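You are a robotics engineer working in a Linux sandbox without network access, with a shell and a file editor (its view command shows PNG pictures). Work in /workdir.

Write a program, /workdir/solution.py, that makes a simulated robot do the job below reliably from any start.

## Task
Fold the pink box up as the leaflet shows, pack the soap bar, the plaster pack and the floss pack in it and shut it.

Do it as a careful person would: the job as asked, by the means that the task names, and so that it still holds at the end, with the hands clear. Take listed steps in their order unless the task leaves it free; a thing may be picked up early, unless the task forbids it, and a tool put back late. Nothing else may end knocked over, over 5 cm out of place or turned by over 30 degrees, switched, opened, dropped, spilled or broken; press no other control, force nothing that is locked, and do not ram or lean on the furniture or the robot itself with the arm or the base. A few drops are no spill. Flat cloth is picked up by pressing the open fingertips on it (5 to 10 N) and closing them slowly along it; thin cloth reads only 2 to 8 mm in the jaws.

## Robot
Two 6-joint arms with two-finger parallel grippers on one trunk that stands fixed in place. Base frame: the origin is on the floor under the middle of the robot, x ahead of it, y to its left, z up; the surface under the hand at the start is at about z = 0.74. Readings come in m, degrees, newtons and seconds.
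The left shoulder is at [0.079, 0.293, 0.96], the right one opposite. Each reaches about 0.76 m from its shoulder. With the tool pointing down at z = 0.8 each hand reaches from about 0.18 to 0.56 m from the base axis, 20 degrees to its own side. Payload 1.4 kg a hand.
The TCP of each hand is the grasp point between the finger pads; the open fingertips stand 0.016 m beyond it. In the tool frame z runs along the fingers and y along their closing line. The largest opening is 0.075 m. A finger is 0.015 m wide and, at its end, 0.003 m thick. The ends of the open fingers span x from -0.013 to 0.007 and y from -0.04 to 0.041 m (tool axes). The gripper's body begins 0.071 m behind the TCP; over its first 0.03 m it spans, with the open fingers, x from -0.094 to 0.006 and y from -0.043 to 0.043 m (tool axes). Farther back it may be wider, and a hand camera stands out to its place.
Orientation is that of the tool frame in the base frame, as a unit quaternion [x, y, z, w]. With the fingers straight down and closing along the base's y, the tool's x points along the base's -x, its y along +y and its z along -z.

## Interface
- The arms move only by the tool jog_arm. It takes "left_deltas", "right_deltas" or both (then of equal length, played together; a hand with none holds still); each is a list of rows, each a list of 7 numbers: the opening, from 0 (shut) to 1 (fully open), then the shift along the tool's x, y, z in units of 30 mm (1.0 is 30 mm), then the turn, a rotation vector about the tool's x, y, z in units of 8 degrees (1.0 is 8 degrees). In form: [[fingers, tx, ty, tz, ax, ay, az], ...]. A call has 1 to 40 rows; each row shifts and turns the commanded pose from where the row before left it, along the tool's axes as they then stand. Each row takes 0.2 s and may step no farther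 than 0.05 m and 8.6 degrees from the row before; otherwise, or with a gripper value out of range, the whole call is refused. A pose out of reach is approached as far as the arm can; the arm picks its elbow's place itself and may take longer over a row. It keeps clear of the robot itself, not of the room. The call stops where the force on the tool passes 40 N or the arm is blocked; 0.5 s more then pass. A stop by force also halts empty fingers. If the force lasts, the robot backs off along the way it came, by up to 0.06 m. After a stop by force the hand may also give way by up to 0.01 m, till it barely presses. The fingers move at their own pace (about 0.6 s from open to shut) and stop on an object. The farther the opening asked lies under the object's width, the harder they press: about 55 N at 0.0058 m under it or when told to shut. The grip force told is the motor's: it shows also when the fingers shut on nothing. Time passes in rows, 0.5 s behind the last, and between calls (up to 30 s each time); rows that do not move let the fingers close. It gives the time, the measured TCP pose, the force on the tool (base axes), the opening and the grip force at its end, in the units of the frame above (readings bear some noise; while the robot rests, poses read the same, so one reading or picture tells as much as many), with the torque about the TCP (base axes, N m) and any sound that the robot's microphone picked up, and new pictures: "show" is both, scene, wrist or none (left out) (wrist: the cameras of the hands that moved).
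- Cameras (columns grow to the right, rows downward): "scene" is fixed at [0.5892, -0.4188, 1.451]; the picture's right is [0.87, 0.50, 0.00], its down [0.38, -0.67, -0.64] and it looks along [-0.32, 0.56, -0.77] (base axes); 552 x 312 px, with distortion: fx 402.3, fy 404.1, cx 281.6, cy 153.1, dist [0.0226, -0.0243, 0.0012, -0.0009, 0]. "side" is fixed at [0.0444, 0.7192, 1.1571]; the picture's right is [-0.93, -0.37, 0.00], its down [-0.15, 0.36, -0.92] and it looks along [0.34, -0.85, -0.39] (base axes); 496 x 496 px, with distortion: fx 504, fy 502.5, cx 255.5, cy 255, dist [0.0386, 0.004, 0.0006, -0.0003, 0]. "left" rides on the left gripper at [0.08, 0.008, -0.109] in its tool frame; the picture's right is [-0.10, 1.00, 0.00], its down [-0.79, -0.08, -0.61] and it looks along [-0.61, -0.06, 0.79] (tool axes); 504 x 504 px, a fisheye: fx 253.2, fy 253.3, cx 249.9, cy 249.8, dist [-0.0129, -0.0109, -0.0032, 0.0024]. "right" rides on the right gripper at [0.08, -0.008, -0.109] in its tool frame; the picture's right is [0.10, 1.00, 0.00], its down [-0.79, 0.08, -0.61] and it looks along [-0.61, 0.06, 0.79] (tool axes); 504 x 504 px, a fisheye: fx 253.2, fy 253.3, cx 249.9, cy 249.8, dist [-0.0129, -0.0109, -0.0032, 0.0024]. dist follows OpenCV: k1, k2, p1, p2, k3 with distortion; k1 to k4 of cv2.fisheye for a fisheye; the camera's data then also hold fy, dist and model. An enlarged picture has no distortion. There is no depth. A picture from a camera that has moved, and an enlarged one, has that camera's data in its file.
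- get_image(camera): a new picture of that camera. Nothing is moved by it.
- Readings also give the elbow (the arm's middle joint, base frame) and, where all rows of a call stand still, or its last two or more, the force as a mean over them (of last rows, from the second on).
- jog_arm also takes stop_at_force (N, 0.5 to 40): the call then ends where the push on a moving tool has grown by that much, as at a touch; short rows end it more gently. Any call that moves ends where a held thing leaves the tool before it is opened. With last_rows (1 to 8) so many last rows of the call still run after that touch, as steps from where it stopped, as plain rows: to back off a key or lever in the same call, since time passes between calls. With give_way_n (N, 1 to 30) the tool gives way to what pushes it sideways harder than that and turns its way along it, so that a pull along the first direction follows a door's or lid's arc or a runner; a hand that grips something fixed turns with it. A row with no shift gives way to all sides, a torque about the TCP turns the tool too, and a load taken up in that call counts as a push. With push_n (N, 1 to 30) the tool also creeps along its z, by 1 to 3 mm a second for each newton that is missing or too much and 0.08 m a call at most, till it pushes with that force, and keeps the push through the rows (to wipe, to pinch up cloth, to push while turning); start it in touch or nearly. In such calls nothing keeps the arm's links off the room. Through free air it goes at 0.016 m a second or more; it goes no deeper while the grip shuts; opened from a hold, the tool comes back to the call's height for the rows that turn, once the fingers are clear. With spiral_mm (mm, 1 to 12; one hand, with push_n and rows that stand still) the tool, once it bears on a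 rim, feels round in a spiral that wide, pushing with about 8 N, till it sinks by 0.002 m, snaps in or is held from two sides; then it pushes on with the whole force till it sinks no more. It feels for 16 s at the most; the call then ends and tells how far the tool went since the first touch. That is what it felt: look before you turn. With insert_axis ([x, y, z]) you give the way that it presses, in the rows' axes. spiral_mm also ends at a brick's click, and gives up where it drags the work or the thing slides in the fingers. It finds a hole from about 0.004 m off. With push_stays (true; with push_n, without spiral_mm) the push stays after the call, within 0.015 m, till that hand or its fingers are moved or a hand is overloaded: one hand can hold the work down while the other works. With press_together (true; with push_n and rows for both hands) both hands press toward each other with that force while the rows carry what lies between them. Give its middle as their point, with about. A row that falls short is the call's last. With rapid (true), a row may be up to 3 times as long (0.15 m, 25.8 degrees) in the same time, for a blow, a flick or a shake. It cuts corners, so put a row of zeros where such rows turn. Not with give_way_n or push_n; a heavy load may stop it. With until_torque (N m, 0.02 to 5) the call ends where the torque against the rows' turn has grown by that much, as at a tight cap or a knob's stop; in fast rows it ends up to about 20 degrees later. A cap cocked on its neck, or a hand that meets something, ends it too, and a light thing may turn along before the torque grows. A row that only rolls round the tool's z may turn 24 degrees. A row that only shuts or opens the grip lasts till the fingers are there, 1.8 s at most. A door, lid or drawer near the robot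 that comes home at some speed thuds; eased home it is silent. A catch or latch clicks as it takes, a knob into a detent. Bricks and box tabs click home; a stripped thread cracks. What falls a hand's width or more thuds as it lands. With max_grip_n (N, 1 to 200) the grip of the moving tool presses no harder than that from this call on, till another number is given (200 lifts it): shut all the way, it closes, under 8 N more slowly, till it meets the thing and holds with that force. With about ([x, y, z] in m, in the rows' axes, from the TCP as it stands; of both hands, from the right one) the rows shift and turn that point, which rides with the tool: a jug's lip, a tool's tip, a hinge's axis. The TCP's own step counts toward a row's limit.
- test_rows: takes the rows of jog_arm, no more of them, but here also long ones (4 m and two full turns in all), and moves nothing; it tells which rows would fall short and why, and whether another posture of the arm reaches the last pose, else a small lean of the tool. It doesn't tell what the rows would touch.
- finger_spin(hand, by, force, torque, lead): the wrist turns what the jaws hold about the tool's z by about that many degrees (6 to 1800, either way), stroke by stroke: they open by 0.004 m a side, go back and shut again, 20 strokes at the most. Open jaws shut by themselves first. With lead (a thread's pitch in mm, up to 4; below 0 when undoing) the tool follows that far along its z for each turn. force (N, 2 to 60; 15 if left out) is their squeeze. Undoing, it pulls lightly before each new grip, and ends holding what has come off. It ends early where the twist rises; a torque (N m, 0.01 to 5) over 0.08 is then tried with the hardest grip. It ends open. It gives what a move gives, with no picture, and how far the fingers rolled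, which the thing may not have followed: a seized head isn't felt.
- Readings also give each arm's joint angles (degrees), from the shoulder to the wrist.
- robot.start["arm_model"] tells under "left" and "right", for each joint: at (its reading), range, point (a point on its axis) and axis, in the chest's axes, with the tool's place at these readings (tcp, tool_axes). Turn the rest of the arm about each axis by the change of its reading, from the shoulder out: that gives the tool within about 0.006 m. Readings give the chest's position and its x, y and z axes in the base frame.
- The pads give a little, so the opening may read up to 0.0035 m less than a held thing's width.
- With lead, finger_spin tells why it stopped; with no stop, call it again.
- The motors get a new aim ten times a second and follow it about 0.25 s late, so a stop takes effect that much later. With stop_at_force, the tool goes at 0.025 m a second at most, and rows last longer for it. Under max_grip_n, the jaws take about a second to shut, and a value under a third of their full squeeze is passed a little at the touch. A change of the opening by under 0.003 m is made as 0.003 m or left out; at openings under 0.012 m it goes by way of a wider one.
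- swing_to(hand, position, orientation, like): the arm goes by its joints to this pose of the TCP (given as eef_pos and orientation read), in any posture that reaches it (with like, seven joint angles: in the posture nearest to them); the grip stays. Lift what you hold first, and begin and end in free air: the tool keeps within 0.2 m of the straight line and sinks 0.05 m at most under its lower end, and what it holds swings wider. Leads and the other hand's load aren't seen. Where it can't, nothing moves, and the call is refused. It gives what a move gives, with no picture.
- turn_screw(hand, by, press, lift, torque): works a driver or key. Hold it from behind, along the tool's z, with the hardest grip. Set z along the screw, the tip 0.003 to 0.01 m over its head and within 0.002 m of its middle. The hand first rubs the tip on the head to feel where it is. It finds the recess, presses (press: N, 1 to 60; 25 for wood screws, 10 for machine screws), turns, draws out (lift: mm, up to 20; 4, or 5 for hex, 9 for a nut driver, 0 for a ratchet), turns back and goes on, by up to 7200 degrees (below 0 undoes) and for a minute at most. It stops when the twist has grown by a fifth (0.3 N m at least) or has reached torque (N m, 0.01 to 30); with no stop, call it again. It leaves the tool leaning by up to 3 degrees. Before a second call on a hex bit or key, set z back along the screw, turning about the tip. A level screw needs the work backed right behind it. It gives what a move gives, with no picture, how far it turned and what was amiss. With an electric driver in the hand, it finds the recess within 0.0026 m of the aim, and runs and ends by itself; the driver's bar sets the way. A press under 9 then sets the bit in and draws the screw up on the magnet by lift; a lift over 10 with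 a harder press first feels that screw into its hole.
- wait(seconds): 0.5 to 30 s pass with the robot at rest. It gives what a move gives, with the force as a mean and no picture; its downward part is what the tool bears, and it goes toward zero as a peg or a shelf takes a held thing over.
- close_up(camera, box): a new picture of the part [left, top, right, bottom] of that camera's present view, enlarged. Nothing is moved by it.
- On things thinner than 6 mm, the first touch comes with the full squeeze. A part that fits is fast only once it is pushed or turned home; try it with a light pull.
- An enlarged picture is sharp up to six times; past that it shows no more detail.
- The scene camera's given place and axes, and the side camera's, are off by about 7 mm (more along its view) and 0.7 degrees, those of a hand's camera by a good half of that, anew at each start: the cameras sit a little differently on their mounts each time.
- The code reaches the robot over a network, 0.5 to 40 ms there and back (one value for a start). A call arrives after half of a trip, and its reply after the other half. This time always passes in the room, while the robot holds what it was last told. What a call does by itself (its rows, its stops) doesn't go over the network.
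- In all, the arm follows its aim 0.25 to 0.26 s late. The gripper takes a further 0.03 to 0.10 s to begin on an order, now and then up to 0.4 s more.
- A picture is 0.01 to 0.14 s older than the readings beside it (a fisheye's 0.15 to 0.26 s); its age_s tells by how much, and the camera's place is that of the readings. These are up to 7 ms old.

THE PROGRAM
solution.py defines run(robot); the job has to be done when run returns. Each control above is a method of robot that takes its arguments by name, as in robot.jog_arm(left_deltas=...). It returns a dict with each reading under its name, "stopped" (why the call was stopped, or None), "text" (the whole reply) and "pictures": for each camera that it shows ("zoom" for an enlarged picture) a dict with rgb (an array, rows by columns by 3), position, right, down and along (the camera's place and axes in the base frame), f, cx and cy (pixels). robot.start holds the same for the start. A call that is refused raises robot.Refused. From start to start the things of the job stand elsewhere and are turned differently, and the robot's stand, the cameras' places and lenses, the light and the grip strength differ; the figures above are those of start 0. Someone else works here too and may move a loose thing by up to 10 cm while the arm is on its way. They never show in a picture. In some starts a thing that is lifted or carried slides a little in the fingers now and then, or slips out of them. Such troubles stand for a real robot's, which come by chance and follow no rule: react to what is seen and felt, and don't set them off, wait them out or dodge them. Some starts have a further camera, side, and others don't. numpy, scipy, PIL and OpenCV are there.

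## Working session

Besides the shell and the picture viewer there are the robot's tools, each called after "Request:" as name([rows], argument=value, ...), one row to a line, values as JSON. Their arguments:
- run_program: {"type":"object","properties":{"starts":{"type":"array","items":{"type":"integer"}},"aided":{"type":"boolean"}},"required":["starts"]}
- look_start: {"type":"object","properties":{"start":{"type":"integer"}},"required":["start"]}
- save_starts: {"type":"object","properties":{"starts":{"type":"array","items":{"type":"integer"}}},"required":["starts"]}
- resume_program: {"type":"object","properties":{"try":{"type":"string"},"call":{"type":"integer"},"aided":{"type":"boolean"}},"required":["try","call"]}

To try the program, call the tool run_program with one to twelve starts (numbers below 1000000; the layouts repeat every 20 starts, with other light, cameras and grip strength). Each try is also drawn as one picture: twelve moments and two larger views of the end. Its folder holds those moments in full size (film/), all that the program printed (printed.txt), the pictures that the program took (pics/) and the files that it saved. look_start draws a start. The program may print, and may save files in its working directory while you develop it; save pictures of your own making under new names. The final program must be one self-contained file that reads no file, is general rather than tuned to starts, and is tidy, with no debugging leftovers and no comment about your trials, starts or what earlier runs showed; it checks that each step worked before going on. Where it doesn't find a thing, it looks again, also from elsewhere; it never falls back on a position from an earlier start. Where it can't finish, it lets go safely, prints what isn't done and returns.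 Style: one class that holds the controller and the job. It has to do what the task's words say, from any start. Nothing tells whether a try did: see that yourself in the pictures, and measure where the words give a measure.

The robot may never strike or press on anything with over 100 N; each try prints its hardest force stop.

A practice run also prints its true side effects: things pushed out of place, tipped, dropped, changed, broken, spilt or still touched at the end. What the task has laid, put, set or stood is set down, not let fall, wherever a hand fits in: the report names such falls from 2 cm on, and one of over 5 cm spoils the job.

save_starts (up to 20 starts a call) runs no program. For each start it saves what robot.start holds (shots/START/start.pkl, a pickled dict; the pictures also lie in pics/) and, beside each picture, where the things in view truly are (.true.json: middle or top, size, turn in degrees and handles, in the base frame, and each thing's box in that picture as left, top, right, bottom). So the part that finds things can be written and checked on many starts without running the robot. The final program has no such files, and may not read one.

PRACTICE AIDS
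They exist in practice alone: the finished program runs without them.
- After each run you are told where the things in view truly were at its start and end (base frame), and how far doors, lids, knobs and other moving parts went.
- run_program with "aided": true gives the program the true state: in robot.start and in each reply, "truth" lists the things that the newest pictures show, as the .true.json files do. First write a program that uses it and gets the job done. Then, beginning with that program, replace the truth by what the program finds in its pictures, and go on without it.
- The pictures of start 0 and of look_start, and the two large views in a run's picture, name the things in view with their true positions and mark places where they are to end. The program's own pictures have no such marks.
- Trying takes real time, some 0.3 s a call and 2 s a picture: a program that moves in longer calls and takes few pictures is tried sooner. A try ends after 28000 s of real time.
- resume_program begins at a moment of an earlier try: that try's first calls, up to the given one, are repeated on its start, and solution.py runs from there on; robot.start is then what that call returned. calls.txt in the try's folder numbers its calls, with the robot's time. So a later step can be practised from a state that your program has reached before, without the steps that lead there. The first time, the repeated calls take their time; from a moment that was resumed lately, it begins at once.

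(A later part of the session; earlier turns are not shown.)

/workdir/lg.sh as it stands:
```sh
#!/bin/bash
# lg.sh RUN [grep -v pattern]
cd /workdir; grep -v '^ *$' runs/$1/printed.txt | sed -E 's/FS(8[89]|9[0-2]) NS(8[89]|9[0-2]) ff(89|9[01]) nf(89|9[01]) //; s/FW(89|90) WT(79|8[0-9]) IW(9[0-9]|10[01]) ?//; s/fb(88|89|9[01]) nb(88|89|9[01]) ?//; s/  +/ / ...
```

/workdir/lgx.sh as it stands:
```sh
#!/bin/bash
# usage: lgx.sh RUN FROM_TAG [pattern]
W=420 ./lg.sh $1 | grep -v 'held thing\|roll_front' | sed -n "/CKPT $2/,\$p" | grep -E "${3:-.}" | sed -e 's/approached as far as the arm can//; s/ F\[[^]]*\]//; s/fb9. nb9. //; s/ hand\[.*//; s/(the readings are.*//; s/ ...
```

Request:
run_program(starts=[160,161,162,163,164,165,166,167,168,173], aided=true)

```text
start 160: the program ran to its end; ended at 1576 s after 995 calls; force stops 0; side effects: none; picture: runs/089_start160/film.png
truly, at the start (base frame, m): pink box middle [0.306, -0.026, 0.741], turned 0.0 degrees; soap bar middle [0.489, 0.173, 0.75], turned 87.0 degrees; pink box inside top [0.306, -0.024, 0.743], turned 0.0 degrees; plaster pack middle [0.505, -0.013, 0.749], turned -90.0 degrees; floss pack middle [0.5, -0.121, 0.749], turned -112.0 degrees; pink box lid middle [0.305, 0.182, 0.741], turned to 0.0 degrees (shut 90.0, open 0.0); pink box back wall middle [0.305, 0.081, 0.741], turned to -0.0 degrees (shut 90.0, open 0.0); pink box left lid wing middle [0.204, 0.184, 0.741], turned to 0.0 degrees (shut 90.0, open 0.0); pink box front wall middle [0.307, -0.132, 0.741], turned to -0.0 degrees (shut 90.0, open 0.0); pink box wall top middle [0.307, -0.16, 0.741], turned to -0.0 degrees (shut 90.0, open 0.0); pink box right lid wing middle [0.406, 0.185, 0.741], turned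 to 0.0 degrees (shut 90.0, open 0.0); pink box inner wall middle [0.307, -0.187, 0.741], turned to 0.0 degrees (shut 90.0, open 0.0); pink box left back ear middle [0.194, 0.079, 0.741], turned to 0.0 degrees (shut 90.0, open 0.0); pink box lid flap middle [0.304, 0.278, 0.741], turned to 0.0 degrees (shut 90.0, open 0.0); pink box right back ear middle [0.416, 0.081, 0.741], turned to 0.0 degrees (shut 90.0, open 0.0); pink box left front ear middle [0.196, -0.134, 0.741], turned to -0.0 degrees (shut 90.0, open 0.0)
truly, at the end (base frame, m): pink box middle [0.338, -0.039, 0.741], turned 1.0 degrees; soap bar middle [0.333, 0.002, 0.753], turned -178.0 degrees; pink box inside top [0.338, -0.038, 0.743], turned 1.0 degrees; plaster pack middle [0.305, -0.065, 0.752], turned 2.0 degrees; floss pack middle [0.376, -0.068, 0.752], turned -179.0 degrees; thread guard middle [0.237, -0.387, 0.762], turned 0.0 degrees; thread guard middle [0.323, -0.387, 0.756], turned 0.0 degrees; thread guard middle [0.237, -0.473, 0.762], turned 0.0 degrees; guard board middle [0.28, -0.43, 0.752], turned -90.0 degrees; thread guard middle [0.323, -0.473, 0.756], turned 0.0 degrees; spare wheel middle [0.44, -0.37, 0.752], turned 0.0 degrees; spare wheel middle [0.44, -0.495, 0.752], turned 0.0 degrees; pink box wall top middle [0.339, -0.118, 0.791], turned to 80.6 degrees (shut 90.0, open 0.0); pink box left front ear middle [0.282, -0.119, 0.766], turned to 89.6 degrees (shut 90.0, open 0.0); pink box front wall middle [0.339, -0.121, 0.766], turned to 89.5 degrees (shut 90.0, open 0.0); pink box inner wall middle [0.339, -0.114, 0.767], turned to 98.5 degrees (shut 90.0, open 0.0)
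truly, parts that move: pink box lid turns from 90 (shut) to 0 (open) degrees: 0 at the start, -3.8 to 94.5 on the way, 94.5 at the end; pink box back wall turns from 90 (shut) to 0 (open) degrees: -0 at the start, -1.6 to 90.7 on the way, 88 at the end; pink box left lid wing turns from 90 (shut) to 0 (open) degrees: 0 at the start, 0 to 154.8 on the way, 90.8 at the end; pink box front wall turns from 90 (shut) to 0 (open) degrees: -0 at the start, -0.1 to 90.7 on the way, 89.5 at the end; pink box wall top turns from 90 (shut) to 0 (open) degrees: -0 at the start, -0.3 to 80.9 on the way, 80.6 at the end; pink box right lid wing turns from 90 (shut) to 0 (open) degrees: 0 at the start, 0 to 156.4 on the way, 91.7 at the end; pink box inner wall turns from 90 (shut) to 0 (open) degrees: 0 at the start, -0.1 to 126.7 on the way, 98.5 at the end; pink box left back ear turns from 90 (shut) to 0 (open) degrees: 0 at the start, -6.7 to 162.7 on the way, 93 at the end

start 161: the program ran to its end; ended at 1079 s after 692 calls; force stops 1, the hardest at 40 N; side effects: none; picture: runs/089_start161/film.png
truly, at the start (base frame, m): pink box middle [0.3, 0.032, 0.741], turned 161.0 degrees; soap bar middle [0.501, 0.209, 0.75], turned -96.0 degrees; pink box inside top [0.299, 0.03, 0.743], turned 161.0 degrees; plaster pack middle [0.493, -0.046, 0.749], turned -54.0 degrees; floss pack middle [0.444, -0.157, 0.749], turned -81.0 degrees; pink box left back ear middle [0.371, -0.104, 0.741], turned to 0.0 degrees (shut 90.0, open 0.0); pink box back wall middle [0.266, -0.069, 0.741], turned to -0.0 degrees (shut 90.0, open 0.0); pink box left lid wing middle [0.328, -0.2, 0.741], turned to 0.0 degrees (shut 90.0, open 0.0); pink box lid middle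 [0.233, -0.164, 0.741], turned to 0.0 degrees (shut 90.0, open 0.0); pink box front wall middle [0.334, 0.132, 0.741], turned to -0.0 degrees (shut 90.0, open 0.0); pink box wall top middle [0.343, 0.159, 0.741], turned to -0.0 degrees (shut 90.0, open 0.0); pink box inner wall middle [0.352, 0.185, 0.741], turned to 0.0 degrees (shut 90.0, open 0.0); pink box left side middle [0.405, -0.004, 0.741], turned to -0.0 degrees (shut 90.0, open 0.0); pink box right front ear middle [0.229, 0.169, 0.741], turned to -0.0 degrees (shut 90.0, open 0.0); pink box right back ear middle [0.161, -0.033, 0.741], turned to 0.0 degrees (shut 90.0, open 0.0); pink box right side middle [0.194, 0.068, 0.741], turned to 0.0 degrees (shut 90.0, open 0.0)
truly, at the end (base frame, m): pink box middle [0.343, 0.074, 0.741], turned 176.0 degrees; soap bar middle [0.337, 0.038, 0.753], turned -5.0 degrees; pink box inside top [0.343, 0.072, 0.743], turned 176.0 degrees; plaster pack middle [0.311, 0.1, 0.752], turned -4.0 degrees; floss pack middle [0.384, 0.094, 0.752], turned 176.0 degrees; thread guard middle [0.323, -0.387, 0.756], turned 0.0 degrees; thread guard middle [0.237, -0.387, 0.762], turned 0.0 degrees; thread guard middle [0.323, -0.473, 0.756], turned 0.0 degrees; guard board middle [0.28, -0.43, 0.752], turned -90.0 degrees; thread guard middle [0.237, -0.473, 0.762], turned 0.0 degrees; spare wheel middle [0.44, -0.37, 0.752], turned 0.0 degrees; spare wheel middle [0.44, -0.495, 0.752], turned 0.0 degrees; pink box wall top middle [0.348, 0.152, 0.791], turned to 78.9 degrees (shut 90.0, open 0.0); pink box right front ear middle [0.291, 0.156, 0.766], turned to 89.6 degrees (shut 90.0, open 0.0); pink box front wall middle [0.348, 0.155, 0.766], turned to 89.5 degrees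 (shut 90.0, open 0.0); pink box inner wall middle [0.348, 0.148, 0.768], turned to 100.1 degrees (shut 90.0, open 0.0)
truly, parts that move: pink box left back ear turns from 90 (shut) to 0 (open) degrees: 0 at the start, -2.3 to 166.5 on the way, 89.4 at the end; pink box back wall turns from 90 (shut) to 0 (open) degrees: -0 at the start, -0.7 to 90.7 on the way, 87.6 at the end; pink box left lid wing turns from 90 (shut) to 0 (open) degrees: 0 at the start, -0.4 to 156.6 on the way, 91.4 at the end; pink box lid turns from 90 (shut) to 0 (open) degrees: 0 at the start, -6.6 to 94.9 on the way, 94.9 at the end; pink box front wall turns from 90 (shut) to 0 (open) degrees: -0 at the start, -0.1 to 90.7 on the way, 89.5 at the end; pink box wall top turns from 90 (shut) to 0 (open) degrees: -0 at the start, -0.3 to 80.6 on the way, 78.9 at the end; pink box inner wall turns from 90 (shut) to 0 (open) degrees: 0 at the start, -0.1 to 126.8 on the way, 100.1 at the end; pink box left side turns from 90 (shut) to 0 (open) degrees: -0 at the start, -0 to 135.5 on the way, 90.1 at the end

start 162: the program ran to its end; ended at 1069 s after 685 calls; force stops 1, the hardest at 40 N; side effects: none; picture: runs/089_start162/film.png
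truly, at the start (base frame, m): pink box middle [0.304, -0.175, 0.741], turned 6.0 degrees; soap bar middle [0.504, 0.048, 0.75], turned -94.0 degrees; pink box inside top [0.304, -0.174, 0.743], turned 6.0 degrees; plaster pack middle [0.5, -0.296, 0.749], turned 111.0 degrees; floss pack middle [0.489, -0.121, 0.749], turned -79.0 degrees; pink box lid middle [0.284, 0.031, 0.741], turned to 0.0 degrees (shut 90.0, open 0.0); pink box inner wall middle [0.32, -0.336, 0.741], turned to 0.0 degrees (shut 90.0, open 0.0); pink box wall top middle [0.317, -0.309, 0.741], turned to -0.0 degrees (shut 90.0, open 0.0); pink box back wall middle [0.294, -0.07, 0.741], turned to -0.0 degrees (shut 90.0, open 0.0); pink box front wall middle [0.315, -0.281, 0.741], turned to -0.0 degrees (shut 90.0, open 0.0); pink box left lid wing middle [0.184, 0.024, 0.741], turned to 0.0 degrees (shut 90.0, open 0.0); pink box right front ear middle [0.425, -0.271, 0.741], turned to -0.0 degrees (shut 90.0, open 0.0); thread guard middle [0.323, -0.487, 0.756], turned 0.0 degrees; pink box left back ear middle [0.184, -0.081, 0.741], turned to 0.0 degrees (shut 90.0, open 0.0); spare wheel middle [0.44, -0.47, 0.752], turned 0.0 degrees; pink box right lid wing middle [0.384, 0.044, 0.741], turned to 0.0 degrees (shut 90.0, open 0.0)
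truly, at the end (base frame, m): pink box middle [0.334, -0.036, 0.741], turned 1.0 degrees; soap bar middle [0.327, 0.005, 0.753], turned 1.0 degrees; pink box inside top [0.334, -0.035, 0.743], turned 1.0 degrees; plaster pack middle [0.3, -0.065, 0.752], turned -178.0 degrees; floss pack middle [0.371, -0.064, 0.752], turned -178.0 degrees; thread guard middle [0.323, -0.487, 0.756], turned 0.0 degrees; thread guard middle [0.237, -0.487, 0.762], turned 0.0 degrees; guard board middle [0.28, -0.53, 0.752], turned -90.0 degrees; spare wheel middle [0.44, -0.47, 0.752], turned 0.0 degrees; thread guard middle [0.323, -0.573, 0.756], turned 0.0 degrees; thread guard middle [0.237, -0.573, 0.762], turned 0.0 degrees; teal t-shirt middle [0.395, 0.563, 0.762], its own corners (two of the hem, then the upper outer ends) [[0.339, 0.517, 0.756], [0.342, 0.549, 0.741], [0.398, 0.534, 0.741], [0.341, 0.666, 0.741]], the middle of its top edge [0.429, 0.578, 0.744], 23% lying open; pink box wall top middle [0.335, -0.115, 0.791], turned to 81.4 degrees (shut 90.0, open 0.0); spare wheel middle [0.44, -0.595, 0.752], turned 0.0 degrees; pink box left front ear middle [0.278, -0.116, 0.766], turned to 89.6 degrees (shut 90.0, open 0.0); pink box front wall middle [0.335, -0.118, 0.766], turned to 89.5 degrees (shut 90.0, open 0.0)
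truly, parts that move: pink box lid turns from 90 (shut) to 0 (open) degrees: 0 at the start, -3.8 to 94.9 on the way, 94.9 at the end; pink box inner wall turns from 90 (shut) to 0 (open) degrees: 0 at the start, -0.1 to 125.4 on the way, 97.6 at the end; pink box wall top turns from 90 (shut) to 0 (open) degrees: -0 at the start, -0.3 to 82.2 on the way, 81.4 at the end; pink box back wall turns from 90 (shut) to 0 (open) degrees: -0 at the start, -1.6 to 90.7 on the way, 87.6 at the end; pink box front wall turns from 90 (shut) to 0 (open) degrees: -0 at the start, -0.1 to 90.6 on the way, 89.5 at the end; pink box left lid wing turns from 90 (shut) to 0 (open) degrees: 0 at the start, 0 to 154.5 on the way, 90.1 at the end; pink box right front ear turns from 90 (shut) to 0 (open) degrees: -0 at the start, -2.6 to 164.9 on the way, 89.6 at the end; pink box left back ear turns from 90 (shut) to 0 (open) degrees: 0 at the start, -5.4 to 160.5 on the way, 89.6 at the end

start 163: the program ran to its end; ended at 1108 s after 714 calls; force stops 0; side effects: none; picture: runs/089_start163/film.png
truly, at the start (base frame, m): pink box middle [0.285, 0.048, 0.741], turned -9.0 degrees; soap bar middle [0.502, 0.144, 0.75], turned -87.0 degrees; pink box inside top [0.286, 0.05, 0.743], turned -9.0 degrees; plaster pack middle [0.475, -0.045, 0.749], turned -83.0 degrees; floss pack middle [0.43, -0.157, 0.749], turned -116.0 degrees; pink box wall top middle [0.264, -0.084, 0.741], turned to -0.0 degrees (shut 90.0, open 0.0); pink box inner wall middle [0.26, -0.111, 0.741], turned to 0.0 degrees (shut 90.0, open 0.0); pink box back wall middle [0.302, 0.153, 0.741], turned to -0.0 degrees (shut 90.0, open 0.0); pink box front wall middle [0.269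, -0.057, 0.741], turned to -0.0 degrees (shut 90.0, open 0.0); pink box right front ear middle [0.378, -0.075, 0.741], turned to -0.0 degrees (shut 90.0, open 0.0); pink box right back ear middle [0.411, 0.135, 0.741], turned to 0.0 degrees (shut 90.0, open 0.0); pink box lid middle [0.318, 0.253, 0.741], turned to 0.0 degrees (shut 90.0, open 0.0); pink box right lid wing middle [0.418, 0.24, 0.741], turned to 0.0 degrees (shut 90.0, open 0.0); pink box right side middle [0.395, 0.031, 0.741], turned to 0.0 degrees (shut 90.0, open 0.0); pink box left lid wing middle [0.218, 0.272, 0.741], turned to 0.0 degrees (shut 90.0, open 0.0); pink box left back ear middle [0.192, 0.17, 0.741], turned to 0.0 degrees (shut 90.0, open 0.0)
truly, at the end (base frame, m): pink box middle [0.333, -0.049, 0.741], turned 2.0 degrees; soap bar middle [0.328, -0.008, 0.753], turned 1.0 degrees; pink box inside top [0.333, -0.047, 0.743], turned 2.0 degrees; plaster pack middle [0.3, -0.077, 0.752], turned -178.0 degrees; floss pack middle [0.372, -0.077, 0.752], turned -177.0 degrees; thread guard middle [0.237, -0.387, 0.762], turned 0.0 degrees; thread guard middle [0.323, -0.387, 0.756], turned 0.0 degrees; guard board middle [0.28, -0.43, 0.752], turned -90.0 degrees; thread guard middle [0.237, -0.473, 0.762], turned 0.0 degrees; thread guard middle [0.323, -0.473, 0.756], turned 0.0 degrees; spare wheel middle [0.44, -0.37, 0.752], turned 0.0 degrees; spare wheel middle [0.44, -0.495, 0.752], turned 0.0 degrees; pink box wall top middle [0.335, -0.128, 0.791], turned to 88.0 degrees (shut 90.0, open 0.0); pink box left front ear middle [0.278, -0.129, 0.766], turned to 89.6 degrees (shut 90.0, open 0.0); pink box front wall middle [0.335, -0.131, 0.766], turned to 89.4 degrees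 (shut 90.0, open 0.0); pink box inner wall middle [0.335, -0.124, 0.767], turned to 91.2 degrees (shut 90.0, open 0.0)
truly, parts that move: pink box wall top turns from 90 (shut) to 0 (open) degrees: -0 at the start, -0.2 to 89.4 on the way, 88 at the end; pink box inner wall turns from 90 (shut) to 0 (open) degrees: 0 at the start, 0 to 126.8 on the way, 91.2 at the end; pink box back wall turns from 90 (shut) to 0 (open) degrees: -0 at the start, -1.6 to 90.6 on the way, 87.7 at the end; pink box front wall turns from 90 (shut) to 0 (open) degrees: -0 at the start, -0.1 to 90.6 on the way, 89.4 at the end; pink box right front ear turns from 90 (shut) to 0 (open) degrees: -0 at the start, -3.5 to 163.5 on the way, 89.6 at the end; pink box right back ear turns from 90 (shut) to 0 (open) degrees: 0 at the start, -3.5 to 163.5 on the way, 89.4 at the end; pink box lid turns from 90 (shut) to 0 (open) degrees: 0 at the start, -5.3 to 94.7 on the way, 94.7 at the end; pink box right lid wing turns from 90 (shut) to 0 (open) degrees: 0 at the start, 0 to 156.6 on the way, 91.3 at the end

start 164: the program ran to its end; ended at 1463 s after 908 calls; force stops 0; side effects: none; picture: runs/089_start164/film.png
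truly, at the start (base frame, m): pink box middle [0.481, -0.008, 0.741], turned 10.0 degrees; soap bar middle [0.652, 0.114, 0.75], turned -86.0 degrees; pink box inside top [0.48, -0.007, 0.743], turned 10.0 degrees; plaster pack middle [0.661, 0.0, 0.749], turned -90.0 degrees; floss pack middle [0.661, -0.11, 0.749], turned -88.0 degrees; pink box left lid wing middle [0.346, 0.182, 0.741], turned to 0.0 degrees (shut 90.0, open 0.0); pink box left front ear middle [0.389, -0.133, 0.741], turned to -0.0 degrees (shut 90.0, open 0.0); pink box left back ear middle [0.354, 0.077, 0.741], turned to 0.0 degrees (shut 90.0, open 0.0); pink box left side middle [0.371, -0.027, 0.741], turned to 0.0 degrees (shut 90.0, open 0.0); pink box lid middle [0.446, 0.196, 0.741], turned to 0.0 degrees (shut 90.0, open 0.0); pink box back wall middle [0.463, 0.096, 0.741], turned to -0.0 degrees (shut 90.0, open 0.0); pink box lid flap middle [0.43, 0.291, 0.741], turned to 0.0 degrees (shut 90.0, open 0.0); pink box front wall middle [0.499, -0.113, 0.741], turned to -0.0 degrees (shut 90.0, open 0.0); pink box wall top middle [0.503, -0.141, 0.741], turned to -0.0 degrees (shut 90.0, open 0.0); pink box inner wall middle [0.508, -0.168, 0.741], turned to 0.0 degrees (shut 90.0, open 0.0); pink box right lid wing middle [0.545, 0.216, 0.741], turned to 0.0 degrees (shut 90.0, open 0.0)
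truly, at the end (base frame, m): pink box middle [0.411, -0.053, 0.741], turned 11.0 degrees; soap bar middle [0.4, -0.012, 0.753], turned 11.0 degrees; pink box inside top [0.41, -0.051, 0.743], turned 11.0 degrees; plaster pack middle [0.382, -0.082, 0.752], turned 10.0 degrees; floss pack middle [0.453, -0.072, 0.752], turned -78.0 degrees; thread guard middle [0.387, -0.437, 0.762], turned 0.0 degrees; thread guard middle [0.387, -0.523, 0.762], turned 0.0 degrees; guard board middle [0.43, -0.48, 0.752], turned -90.0 degrees; thread guard middle [0.473, -0.437, 0.756], turned 0.0 degrees; thread guard middle [0.473, -0.523, 0.756], turned 0.0 degrees; pink box left front ear middle [0.369, -0.141, 0.766], turned to 89.6 degrees (shut 90.0, open 0.0); pink box wall top middle [0.425, -0.13, 0.791], turned to 81.5 degrees (shut 90.0, open 0.0); pink box front wall middle [0.426, -0.133, 0.766], turned to 89.5 degrees (shut 90.0, open 0.0); pink box inner wall middle [0.424, -0.126, 0.767], turned to 97.6 degrees (shut 90.0, open 0.0); pink box lid flap middle [0.424, -0.122, 0.764], turned to 84.9 degrees (shut 90.0, open 0.0); spare wheel middle [0.59, -0.42, 0.752], turned 0.0 degrees
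truly, parts that move: pink box left lid wing turns from 90 (shut) to 0 (open) degrees: 0 at the start, 0 to 155 on the way, 90.5 at the end; pink box left front ear turns from 90 (shut) to 0 (open) degrees: -0 at the start, -6.1 to 167.9 on the way, 89.6 at the end; pink box left back ear turns from 90 (shut) to 0 (open) degrees: 0 at the start, -6.1 to 163.8 on the way, 89.7 at the end; pink box left side turns from 90 (shut) to 0 (open) degrees: 0 at the start, 0 to 137.5 on the way, 89.7 at the end; pink box lid turns from 90 (shut) to 0 (open) degrees: 0 at the start, -7.4 to 94.9 on the way, 94.9 at the end; pink box back wall turns from 90 (shut) to 0 (open) degrees: -0 at the start, -1.7 to 90.7 on the way, 87.6 at the end; pink box lid flap turns from 90 (shut) to 0 (open) degrees: 0 at the start, -11.4 to 110.2 on the way, 84.9 at the end; pink box front wall turns from 90 (shut) to 0 (open) degrees: -0 at the start, -0.1 to 90.8 on the way, 89.5 at the end

start 165: the program ran to its end; ended at 1169 s after 757 calls; force stops 1, the hardest at 40 N; side effects: none; picture: runs/089_start165/film.png
truly, at the start (base frame, m): pink box middle [0.329, -0.015, 0.741], turned 7.0 degrees; soap bar middle [0.549, 0.208, 0.75], turned 98.0 degrees; pink box inside top [0.329, -0.014, 0.743], turned 7.0 degrees; plaster pack middle [0.529, 0.059, 0.749], turned -75.0 degrees; floss pack middle [0.548, -0.097, 0.749], turned -102.0 degrees; pink box front wall middle [0.342, -0.121, 0.741], turned to -0.0 degrees (shut 90.0, open 0.0); pink box wall top middle [0.345, -0.149, 0.741], turned to -0.0 degrees (shut 90.0, open 0.0); pink box inner wall middle [0.349, -0.176, 0.741], turned to 0.0 degrees (shut 90.0, open 0.0); pink box left front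 ear middle [0.232, -0.136, 0.741], turned to -0.0 degrees (shut 90.0, open 0.0); pink box back wall middle [0.316, 0.09, 0.741], turned to -0.0 degrees (shut 90.0, open 0.0); pink box lid middle [0.304, 0.19, 0.741], turned to 0.0 degrees (shut 90.0, open 0.0); pink box left side middle [0.219, -0.029, 0.741], turned to 0.0 degrees (shut 90.0, open 0.0); pink box right front ear middle [0.452, -0.109, 0.741], turned to -0.0 degrees (shut 90.0, open 0.0); pink box left lid wing middle [0.203, 0.181, 0.741], turned to 0.0 degrees (shut 90.0, open 0.0); pink box right lid wing middle [0.403, 0.206, 0.741], turned to 0.0 degrees (shut 90.0, open 0.0); pink box left back ear middle [0.206, 0.076, 0.741], turned to 0.0 degrees (shut 90.0, open 0.0)
truly, at the end (base frame, m): pink box middle [0.362, -0.05, 0.741], turned 4.0 degrees; soap bar middle [0.354, -0.009, 0.753], turned -175.0 degrees; pink box inside top [0.362, -0.048, 0.743], turned 4.0 degrees; plaster pack middle [0.333, -0.076, 0.752], turned 5.0 degrees; floss pack middle [0.402, -0.075, 0.752], turned -176.0 degrees; thread guard middle [0.287, -0.437, 0.762], turned 0.0 degrees; thread guard middle [0.373, -0.437, 0.756], turned 0.0 degrees; guard board middle [0.33, -0.48, 0.752], turned -90.0 degrees; thread guard middle [0.287, -0.523, 0.762], turned 0.0 degrees; thread guard middle [0.373, -0.523, 0.756], turned 0.0 degrees; spare wheel middle [0.49, -0.42, 0.752], turned 0.0 degrees; pink box wall top middle [0.368, -0.128, 0.791], turned to 80.0 degrees (shut 90.0, open 0.0); pink box left front ear middle [0.31, -0.132, 0.766], turned to 89.6 degrees (shut 90.0, open 0.0); spare wheel middle [0.49, -0.545, 0.752], turned 0.0 degrees; teal t-shirt middle [0.445, 0.613, 0.762], its own corners (two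 of the hem, then the upper outer ends) [[0.389, 0.567, 0.756], [0.392, 0.599, 0.741], [0.448, 0.584, 0.741], [0.391, 0.716, 0.741]], the middle of its top edge [0.479, 0.628, 0.744], 23% lying open; pink box front wall middle [0.368, -0.131, 0.766], turned to 89.5 degrees (shut 90.0, open 0.0)
truly, parts that move: pink box front wall turns from 90 (shut) to 0 (open) degrees: -0 at the start, -0.1 to 90.6 on the way, 89.5 at the end; pink box wall top turns from 90 (shut) to 0 (open) degrees: -0 at the start, -0.3 to 81.1 on the way, 80 at the end; pink box inner wall turns from 90 (shut) to 0 (open) degrees: 0 at the start, -0.1 to 125.7 on the way, 99 at the end; pink box left front ear turns from 90 (shut) to 0 (open) degrees: -0 at the start, -2.6 to 164.1 on the way, 89.6 at the end; pink box back wall turns from 90 (shut) to 0 (open) degrees: -0 at the start, -1.7 to 90.7 on the way, 87.6 at the end; pink box lid turns from 90 (shut) to 0 (open) degrees: 0 at the start, -8.5 to 94.9 on the way, 94.9 at the end; pink box left side turns from 90 (shut) to 0 (open) degrees: 0 at the start, 0 to 135.7 on the way, 89.7 at the end; pink box right front ear turns from 90 (shut) to 0 (open) degrees: -0 at the start, -2 to 164 on the way, 89.6 at the end

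start 166: the program ran to its end; ended at 1123 s after 731 calls; force stops 1, the hardest at 40 N; side effects: none; picture: runs/089_start166/film.png
truly, at the start (base frame, m): pink box middle [0.288, 0.081, 0.741], turned 23.0 degrees; soap bar middle [0.502, 0.191, 0.75], turned -96.0 degrees; pink box inside top [0.287, 0.083, 0.743], turned 23.0 degrees; plaster pack middle [0.505, 0.039, 0.749], turned -98.0 degrees; floss pack middle [0.453, -0.12, 0.749], turned -66.0 degrees; pink box right back ear middle [0.347, 0.222, 0.741], turned to 0.0 degrees (shut 90.0, open 0.0); pink box inner wall middle [0.352, -0.067, 0.741], turned to -0.0 degrees (shut 90.0, open 0.0); pink box wall top middle [0.341, -0.042, 0.741], turned to -0.0 degrees (shut 90.0, open 0.0); pink box right side middle [0.39, 0.126, 0.741], turned to 0.0 degrees (shut 90.0, open 0.0); pink box front wall middle [0.33, -0.016, 0.741], turned to -0.0 degrees (shut 90.0, open 0.0); pink box left front ear middle [0.229, -0.061, 0.741], turned to -0.0 degrees (shut 90.0, open 0.0); pink box back wall middle [0.245, 0.179, 0.741], turned to -0.0 degrees (shut 90.0, open 0.0); pink box right lid wing middle [0.297, 0.315, 0.741], turned to 0.0 degrees (shut 90.0, open 0.0); pink box lid middle [0.205, 0.271, 0.741], turned to -0.0 degrees (shut 90.0, open 0.0); pink box right front ear middle [0.432, 0.027, 0.741], turned to -0.0 degrees (shut 90.0, open 0.0); pink box left side middle [0.186, 0.037, 0.741], turned to 0.0 degrees (shut 90.0, open 0.0)
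truly, at the end (base frame, m): pink box middle [0.339, -0.061, 0.741], turned 2.0 degrees; soap bar middle [0.333, -0.021, 0.753], turned 2.0 degrees; pink box inside top [0.339, -0.06, 0.743], turned 2.0 degrees; plaster pack middle [0.304, -0.087, 0.752], turned 1.0 degrees; floss pack middle [0.375, -0.087, 0.752], turned -178.0 degrees; thread guard middle [0.323, -0.387, 0.756], turned 0.0 degrees; thread guard middle [0.237, -0.387, 0.762], turned 0.0 degrees; thread guard middle [0.323, -0.473, 0.756], turned 0.0 degrees; guard board middle [0.28, -0.43, 0.752], turned -90.0 degrees; thread guard middle [0.237, -0.473, 0.762], turned 0.0 degrees; spare wheel middle [0.44, -0.37, 0.752], turned 0.0 degrees; spare wheel middle [0.44, -0.495, 0.752], turned 0.0 degrees; pink box wall top middle [0.342, -0.14, 0.791], turned to 78.7 degrees (shut 90.0, open 0.0); pink box left front ear middle [0.284, -0.142, 0.766], turned to 89.6 degrees (shut 90.0, open 0.0); pink box front wall middle [0.342, -0.143, 0.766], turned to 89.5 degrees (shut 90.0, open 0.0); pink box inner wall middle [0.341, -0.136, 0.768], turned to 100.3 degrees (shut 90.0, open 0.0)
truly, parts that move: pink box right back ear turns from 90 (shut) to 0 (open) degrees: 0 at the start, -2.4 to 162.9 on the way, 89.4 at the end; pink box inner wall turns from 90 (shut) to 0 (open) degrees: -0 at the start, -0.1 to 125.5 on the way, 100.3 at the end; pink box wall top turns from 90 (shut) to 0 (open) degrees: -0 at the start, -0.4 to 80.6 on the way, 78.7 at the end; pink box right side turns from 90 (shut) to 0 (open) degrees: 0 at the start, 0 to 135.6 on the way, 89.7 at the end; pink box front wall turns from 90 (shut) to 0 (open) degrees: -0 at the start, -0.1 to 90.8 on the way, 89.5 at the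 end; pink box left front ear turns from 90 (shut) to 0 (open) degrees: -0 at the start, -3.3 to 162 on the way, 89.6 at the end; pink box back wall turns from 90 (shut) to 0 (open) degrees: -0 at the start, -1.7 to 90.6 on the way, 87.6 at the end; pink box right lid wing turns from 90 (shut) to 0 (open) degrees: 0 at the start, -0.1 to 156.2 on the way, 90.9 at the end

start 167: the program ran to its end; ended at 1031 s after 681 calls; force stops 0; side effects: none; picture: runs/089_start167/film.png
truly, at the start (base frame, m): pink box middle [0.272, 0.03, 0.741], turned 17.0 degrees; soap bar middle [0.498, 0.164, 0.75], turned -96.0 degrees; pink box inside top [0.272, 0.031, 0.743], turned 17.0 degrees; plaster pack middle [0.497, 0.064, 0.749], turned -101.0 degrees; floss pack middle [0.455, -0.178, 0.749], turned -124.0 degrees; pink box inner wall middle [0.32, -0.125, 0.741], turned to -0.0 degrees (shut 90.0, open 0.0); pink box wall top middle [0.312, -0.098, 0.741], turned to -0.0 degrees (shut 90.0, open 0.0); pink box front wall middle [0.304, -0.072, 0.741], turned to -0.0 degrees (shut 90.0, open 0.0); pink box right back ear middle [0.347, 0.164, 0.741], turned to 0.0 degrees (shut 90.0, open 0.0); pink box back wall middle [0.24, 0.131, 0.741], turned to -0.0 degrees (shut 90.0, open 0.0); pink box left front ear middle [0.198, -0.106, 0.741], turned to -0.0 degrees (shut 90.0, open 0.0); pink box right lid wing middle [0.306, 0.261, 0.741], turned to 0.0 degrees (shut 90.0, open 0.0); pink box right side middle [0.378, 0.063, 0.741], turned to 0.0 degrees (shut 90.0, open 0.0); pink box lid middle [0.21, 0.227, 0.741], turned to -0.0 degrees (shut 90.0, open 0.0); pink box right front ear middle [0.41, -0.04, 0.741], turned to -0.0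 degrees (shut 90.0, open 0.0); pink box left back ear middle [0.135, 0.097, 0.741], turned to 0.0 degrees (shut 90.0, open 0.0)
truly, at the end (base frame, m): pink box middle [0.34, -0.046, 0.741], turned 3.0 degrees; soap bar middle [0.333, -0.005, 0.753], turned 3.0 degrees; pink box inside top [0.34, -0.044, 0.743], turned 3.0 degrees; plaster pack middle [0.307, -0.072, 0.752], turned 3.0 degrees; floss pack middle [0.38, -0.073, 0.752], turned -177.0 degrees; thread guard middle [0.237, -0.387, 0.762], turned 0.0 degrees; thread guard middle [0.323, -0.387, 0.756], turned 0.0 degrees; guard board middle [0.28, -0.43, 0.752], turned -90.0 degrees; thread guard middle [0.237, -0.473, 0.762], turned 0.0 degrees; thread guard middle [0.323, -0.473, 0.756], turned 0.0 degrees; spare wheel middle [0.44, -0.37, 0.752], turned 0.0 degrees; spare wheel middle [0.44, -0.495, 0.752], turned 0.0 degrees; pink box wall top middle [0.344, -0.124, 0.791], turned to 80.5 degrees (shut 90.0, open 0.0); pink box left front ear middle [0.287, -0.127, 0.766], turned to 89.6 degrees (shut 90.0, open 0.0); pink box front wall middle [0.345, -0.127, 0.766], turned to 89.5 degrees (shut 90.0, open 0.0); pink box inner wall middle [0.344, -0.12, 0.767], turned to 98.6 degrees (shut 90.0, open 0.0)
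truly, parts that move: pink box inner wall turns from 90 (shut) to 0 (open) degrees: -0 at the start, -0 to 126.9 on the way, 98.6 at the end; pink box wall top turns from 90 (shut) to 0 (open) degrees: -0 at the start, -0.3 to 81.1 on the way, 80.5 at the end; pink box front wall turns from 90 (shut) to 0 (open) degrees: -0 at the start, -0.1 to 90.7 on the way, 89.5 at the end; pink box right back ear turns from 90 (shut) to 0 (open) degrees: 0 at the start, -3.9 to 165 on the way, 89.5 at the end; pink box back wall turns from 90 (shut) to 0 (open) degrees: -0 at the start, -1.7 to 90.7 on the way, 87.6 at the end; pink box left front ear turns from 90 (shut) to 0 (open) degrees: -0 at the start, -6.3 to 167.3 on the way, 89.6 at the end; pink box right lid wing turns from 90 (shut) to 0 (open) degrees: 0 at the start, 0 to 156 on the way, 91 at the end; pink box right side turns from 90 (shut) to 0 (open) degrees: 0 at the start, 0 to 136.4 on the way, 91 at the end

start 168: the program ran to its end; ended at 1131 s after 714 calls; force stops 0; side effects: none; picture: runs/089_start168/film.png
truly, at the start (base frame, m): pink box middle [0.388, 0.067, 0.741], turned -7.0 degrees; soap bar middle [0.6, 0.198, 0.75], turned -83.0 degrees; pink box inside top [0.388, 0.069, 0.743], turned -7.0 degrees; plaster pack middle [0.589, 0.036, 0.749], turned -93.0 degrees; floss pack middle [0.52, -0.118, 0.749], turned 55.0 degrees; pink box left back ear middle [0.29, 0.185, 0.741], turned to 0.0 degrees (shut 90.0, open 0.0); pink box back wall middle [0.4, 0.173, 0.741], turned to -0.0 degrees (shut 90.0, open 0.0); pink box left lid wing middle [0.312, 0.288, 0.741], turned to 0.0 degrees (shut 90.0, open 0.0); pink box lid middle [0.412, 0.273, 0.741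], turned to 0.0 degrees (shut 90.0, open 0.0); pink box left side middle [0.278, 0.08, 0.741], turned to 0.0 degrees (shut 90.0, open 0.0); pink box left front ear middle [0.265, -0.027, 0.741], turned to -0.0 degrees (shut 90.0, open 0.0); pink box right back ear middle [0.51, 0.16, 0.741], turned to 0.0 degrees (shut 90.0, open 0.0); pink box inner wall middle [0.37, -0.093, 0.741], turned to 0.0 degrees (shut 90.0, open 0.0); pink box right lid wing middle [0.512, 0.265, 0.741], turned to 0.0 degrees (shut 90.0, open 0.0); pink box wall top middle [0.373, -0.066, 0.741], turned to -0.0 degrees (shut 90.0, open 0.0); pink box lid flap middle [0.423, 0.369, 0.741], turned to 0.0 degrees (shut 90.0, open 0.0)
truly, at the end (base frame, m): pink box middle [0.362, -0.049, 0.741], turned 4.0 degrees; soap bar middle [0.354, -0.007, 0.753], turned 3.0 degrees; pink box inside top [0.361, -0.048, 0.743], turned 4.0 degrees; plaster pack middle [0.327, -0.082, 0.752], turned -177.0 degrees; floss pack middle [0.397, -0.075, 0.752], turned 4.0 degrees; thread guard middle [0.337, -0.387, 0.762], turned 0.0 degrees; thread guard middle [0.337, -0.473, 0.762], turned 0.0 degrees; guard board middle [0.38, -0.43, 0.752], turned -90.0 degrees; thread guard middle [0.423, -0.387, 0.756], turned 0.0 degrees; thread guard middle [0.423, -0.473, 0.756], turned 0.0 degrees; pink box wall top middle [0.367, -0.128, 0.791], turned to 79.8 degrees (shut 90.0, open 0.0); spare wheel middle [0.54, -0.37, 0.752], turned 0.0 degrees; pink box left front ear middle [0.31, -0.131, 0.766], turned to 89.6 degrees (shut 90.0, open 0.0); pink box front wall middle [0.367, -0.131, 0.766], turned to 89.5 degrees (shut 90.0, open 0.0); pink box inner wall middle [0.367, -0.124, 0.768], turned to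 99.3 degrees (shut 90.0, open 0.0); spare wheel middle [0.54, -0.495, 0.752], turned 0.0 degrees
truly, parts that move: pink box left back ear turns from 90 (shut) to 0 (open) degrees: 0 at the start, -2.5 to 162.3 on the way, 89.8 at the end; pink box back wall turns from 90 (shut) to 0 (open) degrees: -0 at the start, -1.6 to 90.7 on the way, 87.6 at the end; pink box left lid wing turns from 90 (shut) to 0 (open) degrees: 0 at the start, 0 to 154.5 on the way, 89.9 at the end; pink box lid turns from 90 (shut) to 0 (open) degrees: 0 at the start, -8.1 to 94.9 on the way, 94.9 at the end; pink box left side turns from 90 (shut) to 0 (open) degrees: 0 at the start, 0 to 135.7 on the way, 89.7 at the end; pink box left front ear turns from 90 (shut) to 0 (open) degrees: -0 at the start, -2.5 to 165.2 on the way, 89.6 at the end; pink box right back ear turns from 90 (shut) to 0 (open) degrees: 0 at the start, -2 to 165.4 on the way, 89.5 at the end; pink box inner wall turns from 90 (shut) to 0 (open) degrees: 0 at the start, 0 to 126 on the way, 99.3 at the end

start 173: the program ran to its end; ended at 1339 s after 784 calls; force stops 0; side effects: none; picture: runs/089_start173/film.png
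truly, at the start (base frame, m): pink box middle [0.444, -0.187, 0.741], turned 15.0 degrees; soap bar middle [0.65, 0.018, 0.75], turned -101.0 degrees; pink box inside top [0.444, -0.185, 0.743], turned 15.0 degrees; plaster pack middle [0.644, 0.134, 0.749], turned 22.0 degrees; floss pack middle [0.633, -0.109, 0.749], turned -99.0 degrees; pink box lid flap middle [0.363, 0.106, 0.741], turned to 0.0 degrees (shut 90.0, open 0.0); pink box left lid wing middle [0.291, -0.011, 0.741], turned to 0.0 degrees (shut 90.0, open 0.0); pink box lid middle [0.389, 0.013, 0.741], turned to -0.0 degrees (shut 90.0, open 0.0); pink box right lid wing middle [0.485, 0.043, 0.741], turned to 0.0 degrees (shut 90.0, open 0.0); pink box left side middle [0.337, -0.217, 0.741], turned to 0.0 degrees (shut 90.0, open 0.0); pink box left back ear middle [0.309, -0.115, 0.741], turned to 0.0 degrees (shut 90.0, open 0.0); pink box back wall middle [0.416, -0.085, 0.741], turned to -0.0 degrees (shut 90.0, open 0.0); pink box left front ear middle [0.366, -0.32, 0.741], turned to -0.0 degrees (shut 90.0, open 0.0); pink box right back ear middle [0.523, -0.056, 0.741], turned to 0.0 degrees (shut 90.0, open 0.0); pink box front wall middle [0.472, -0.29, 0.741], turned to -0.0 degrees (shut 90.0, open 0.0); pink box wall top middle [0.48, -0.316, 0.741], turned to -0.0 degrees (shut 90.0, open 0.0)
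truly, at the end (base frame, m): pink box middle [0.42, -0.036, 0.741], turned 13.0 degrees; soap bar middle [0.407, 0.004, 0.753], turned 13.0 degrees; pink box inside top [0.42, -0.034, 0.743], turned 13.0 degrees; plaster pack middle [0.392, -0.066, 0.752], turned 15.0 degrees; floss pack middle [0.464, -0.054, 0.752], turned -75.0 degrees; thread guard middle [0.387, -0.537, 0.762], turned 0.0 degrees; thread guard middle [0.473, -0.537, 0.756], turned 0.0 degrees; guard board middle [0.43, -0.58, 0.752], turned -90.0 degrees; thread guard middle [0.387, -0.623, 0.762], turned 0.0 degrees; pink box left front ear middle [0.383, -0.126, 0.766], turned to 89.6 degrees (shut 90.0, open 0.0); teal t-shirt middle [0.545, 0.513, 0.762], its own corners (two of the hem, then the upper outer ends) [[0.489, 0.467, 0.756], [0.492, 0.499, 0.741], [0.548, 0.484, 0.741], [0.491, 0.616, 0.741]], the middle of its top edge [0.579, 0.528, 0.744], 23% lying open; pink box wall top middle [0.439, -0.112, 0.791], turned to 83.1 degrees (shut 90.0, open 0.0); thread guard middle [0.473, -0.623, 0.756], turned 0.0 degrees; pink box front wall middle [0.439, -0.116, 0.766], turned to 89.5 degrees (shut 90.0, open 0.0); pink box inner wall middle [0.438, -0.109, 0.767], turned to 96.0 degrees (shut 90.0, open 0.0); pink box lid flap middle [0.437, -0.104, 0.764], turned to 84.8 degrees (shut 90.0, open 0.0)
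truly, parts that move: pink box lid flap turns from 90 (shut) to 0 (open) degrees: 0 at the start, -11.8 to 107.8 on the way, 84.8 at the end; pink box left lid wing turns from 90 (shut) to 0 (open) degrees: 0 at the start, 0 to 154.4 on the way, 90 at the end; pink box lid turns from 90 (shut) to 0 (open) degrees: -0 at the start, -9.6 to 94.9 on the way, 94.9 at the end; pink box right lid wing turns from 90 (shut) to 0 (open) degrees: 0 at the start, -0.1 to 156 on the way, 90.7 at the end; pink box left side turns from 90 (shut) to 0 (open) degrees: 0 at the start, 0 to 137.1 on the way, 89.7 at the end; pink box left back ear turns from 90 (shut) to 0 (open) degrees: 0 at the start, -5.3 to 161.5 on the way, 89.7 at the end; pink box back wall turns from 90 (shut) to 0 (open) degrees: -0 at the start, -1.6 to 90.7 on the way, 87.6 at the end; pink box left front ear turns from 90 (shut) to 0 (open) degrees: -0 at the start, -5.3 to 167.5 on the way, 89.6 at the end
```

```bash
cd /workdir; for n in 160 161 162 163 164 165 166 167 168 173; do echo == $n; C=210 ./lgx.sh 089_start$n cal 'MISHAP|Mishap|force on|stopped|meet the|DONE|CKPT (lid|end)' | head -14; done
```

```text
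== 160
273.2 #165 MISHAP Failed [fold_sides, fold_side, fold_side, start_fold]: box(306 -25 0.0) FS6
Mishap: the far side does not come off the table.
1214.4 #774 CKPT lid: box(338 -38 1.0) BW37 LID4 fw92 nw91 FL62
1419.9 #896 MISHAP Failed [pack, pack_good]: box(338 -39 1.0) BW37 LID4 fw92 nw91 FL62
Mishap: the plaster pack cannot be packed.
1575.9 #995 CKPT end: box(338 -39 1.0) BW37 LID94 fw92 nw91 FL85
DONE
== 161
155.6 #93 pinch_lift: L[109.8 -53.4 9.4] box(297 31 161.0) FS9 stopped in row 4 (left hand): the force on the tool passed its limit at 40 N 
916.0 #590 CKPT lid: box(343 76 176.0) BW39 fw92 nw91 FL62
1079.2 #692 CKPT end: box(343 74 176.0) BW39 LID95 fw91 nw90 FL85
DONE
== 162
306.9 #182 pinch_lift: R[-111.6 -57. 8.8] box(363 -31 1.0) FS79 NS10 ff-1 fb-1 stopped in row 4 (right hand): the force on the tool passed its limit at 40 N 
912.4 #585 CKPT lid: box(334 -38 1.0) BW37 LID5 fw92 nw91 FL61
1069.2 #685 CKPT end: box(334 -36 1.0) BW37 LID95 fw91 nw90 FL85
DONE
== 163
948.6 #609 CKPT lid: box(334 -50 2.0) BW38 LID3 fw92 nw91 FL62 head pan, tilt: [-11.5, 62.8]
1107.7 #714 CKPT end: box(333 -49 2.0) BW38 LID95 fw91 nw90 FL85 head pan, tilt: [-11.5, 62.8]
DONE
== 164
138.3 #77 MISHAP Failed [fold_sides, make_room, drag_blank, look, look]: box(459 -25 6.0) 
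Mishap: the box is not where it was.
756.2 #479 MISHAP Failed [fold_front, lock_front]: box(409 -30 1.0) FS79 NS81 ff88 nf88 FW52 WT26 IW74
Mishap: the inner walls tabs do not click into the base.
790.6 #501 MISHAP Failed [fold_front, make_room, shift_box, shift_box, grip_wall, travel]: box(409 -30 1.0) FS79 NS81 ff88 nf88 FW52 WT26 IW74
Mishap: the right arm cannot reach [0.514, -0.04, 0.824].
817.8 #519 MISHAP Failed [fold_front, make_room, shift_box, shift_box, grip_wall, travel]: box(409 -30 1.0) FS79 NS81 ff88 nf88 FW52 WT26 IW74
Mishap: the right arm cannot reach [0.513, -0.04, 0.824].
1301.7 #803 CKPT lid: box(411 -52 11.0) BW40 fw92 nw91 FL62
1462.8 #908 CKPT end: box(411 -53 11.0) BW40 LID95 fw91 nw90 FL85
DONE
== 165
235.8 #144 pinch_lift: R[109.2 -53.6 10.7] box(324 -13 6.0) FS8 stopped in row 4 (right hand): the force on the tool passed its limit at 40 N 
277.9 #175 MISHAP Failed [fold_sides, fold_side, fold_side, start_fold]: box(318 -12 5.0) FS13
Mishap: the far side does not come off the table.
1019.8 #661 CKPT lid: box(363 -49 4.0) BW40 fw92 nw91 FL62
1168.9 #757 CKPT end: box(362 -50 4.0) BW40 LID95 fw91 nw90 FL85
DONE
== 166
184.2 #113 press_on: L[13.6 58.6 2.8] box(286 79 23.0) FS20 left hand out of reach, : row 12 (row 12: the arm would meet the robots body; short by 0.009 m and 2.0 degrees) head pan, tilt: [11.5, 65.2]
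191.1 #120 press_on: L[15.4 54.1 7.3] box(283 82 24.0) FS20 head pan, tilt: [11.5, 65.2] stopped in row 4 (left hand): the force on the tool passed its limit at 40 N 
191.1 #120 MISHAP Failed [fold_sides, fold_side, fold_side, press_on]: box(283 82 24.0) FS20 head pan, tilt: [11.5, 65.2] stopped in row 4 (left hand): the force on the tool passed its limit at 40 N 
Mishap: the left hand cannot hold the card down.
232.3 #147 press_on: L[13.6 57.7 3.5] box(284 80 24.0) FS20 left hand out of reach, : row 10 (row 10: the arm would meet the robots body; short by 0.005 m and 1.0 degrees) head pan, tilt: [11.5, 65.2]
965.9 #628 CKPT lid: box(338 -64 1.0) BW39 LID2 fw91 nw90 FL62 head pan, tilt: [11.5, 65.2]
1122.5 #731 CKPT end: box(339 -61 2.0) BW39 LID95 fw91 nw90 FL85 head pan, tilt: [11.5, 65.2]
DONE
== 167
875.1 #578 CKPT lid: box(341 -46 3.0) BW36 LID5 fw92 nw91 FL62
1031.2 #681 CKPT end: box(340 -46 3.0) BW36 LID95 fw91 nw90 FL85
DONE
== 168
957.5 #599 CKPT lid: box(362 -50 4.0) BW41 fw92 nw90 FL62
1130.6 #714 CKPT end: box(362 -49 4.0) BW41 LID95 fw91 nw90 FL85
DONE
== 173
1134.0 #662 CKPT lid: box(420 -37 14.0) BW41 fw91 nw90 FL62
1339.0 #784 CKPT end: box(420 -36 13.0) BW41 LID95 fw91 nw90 FL85
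DONE
```

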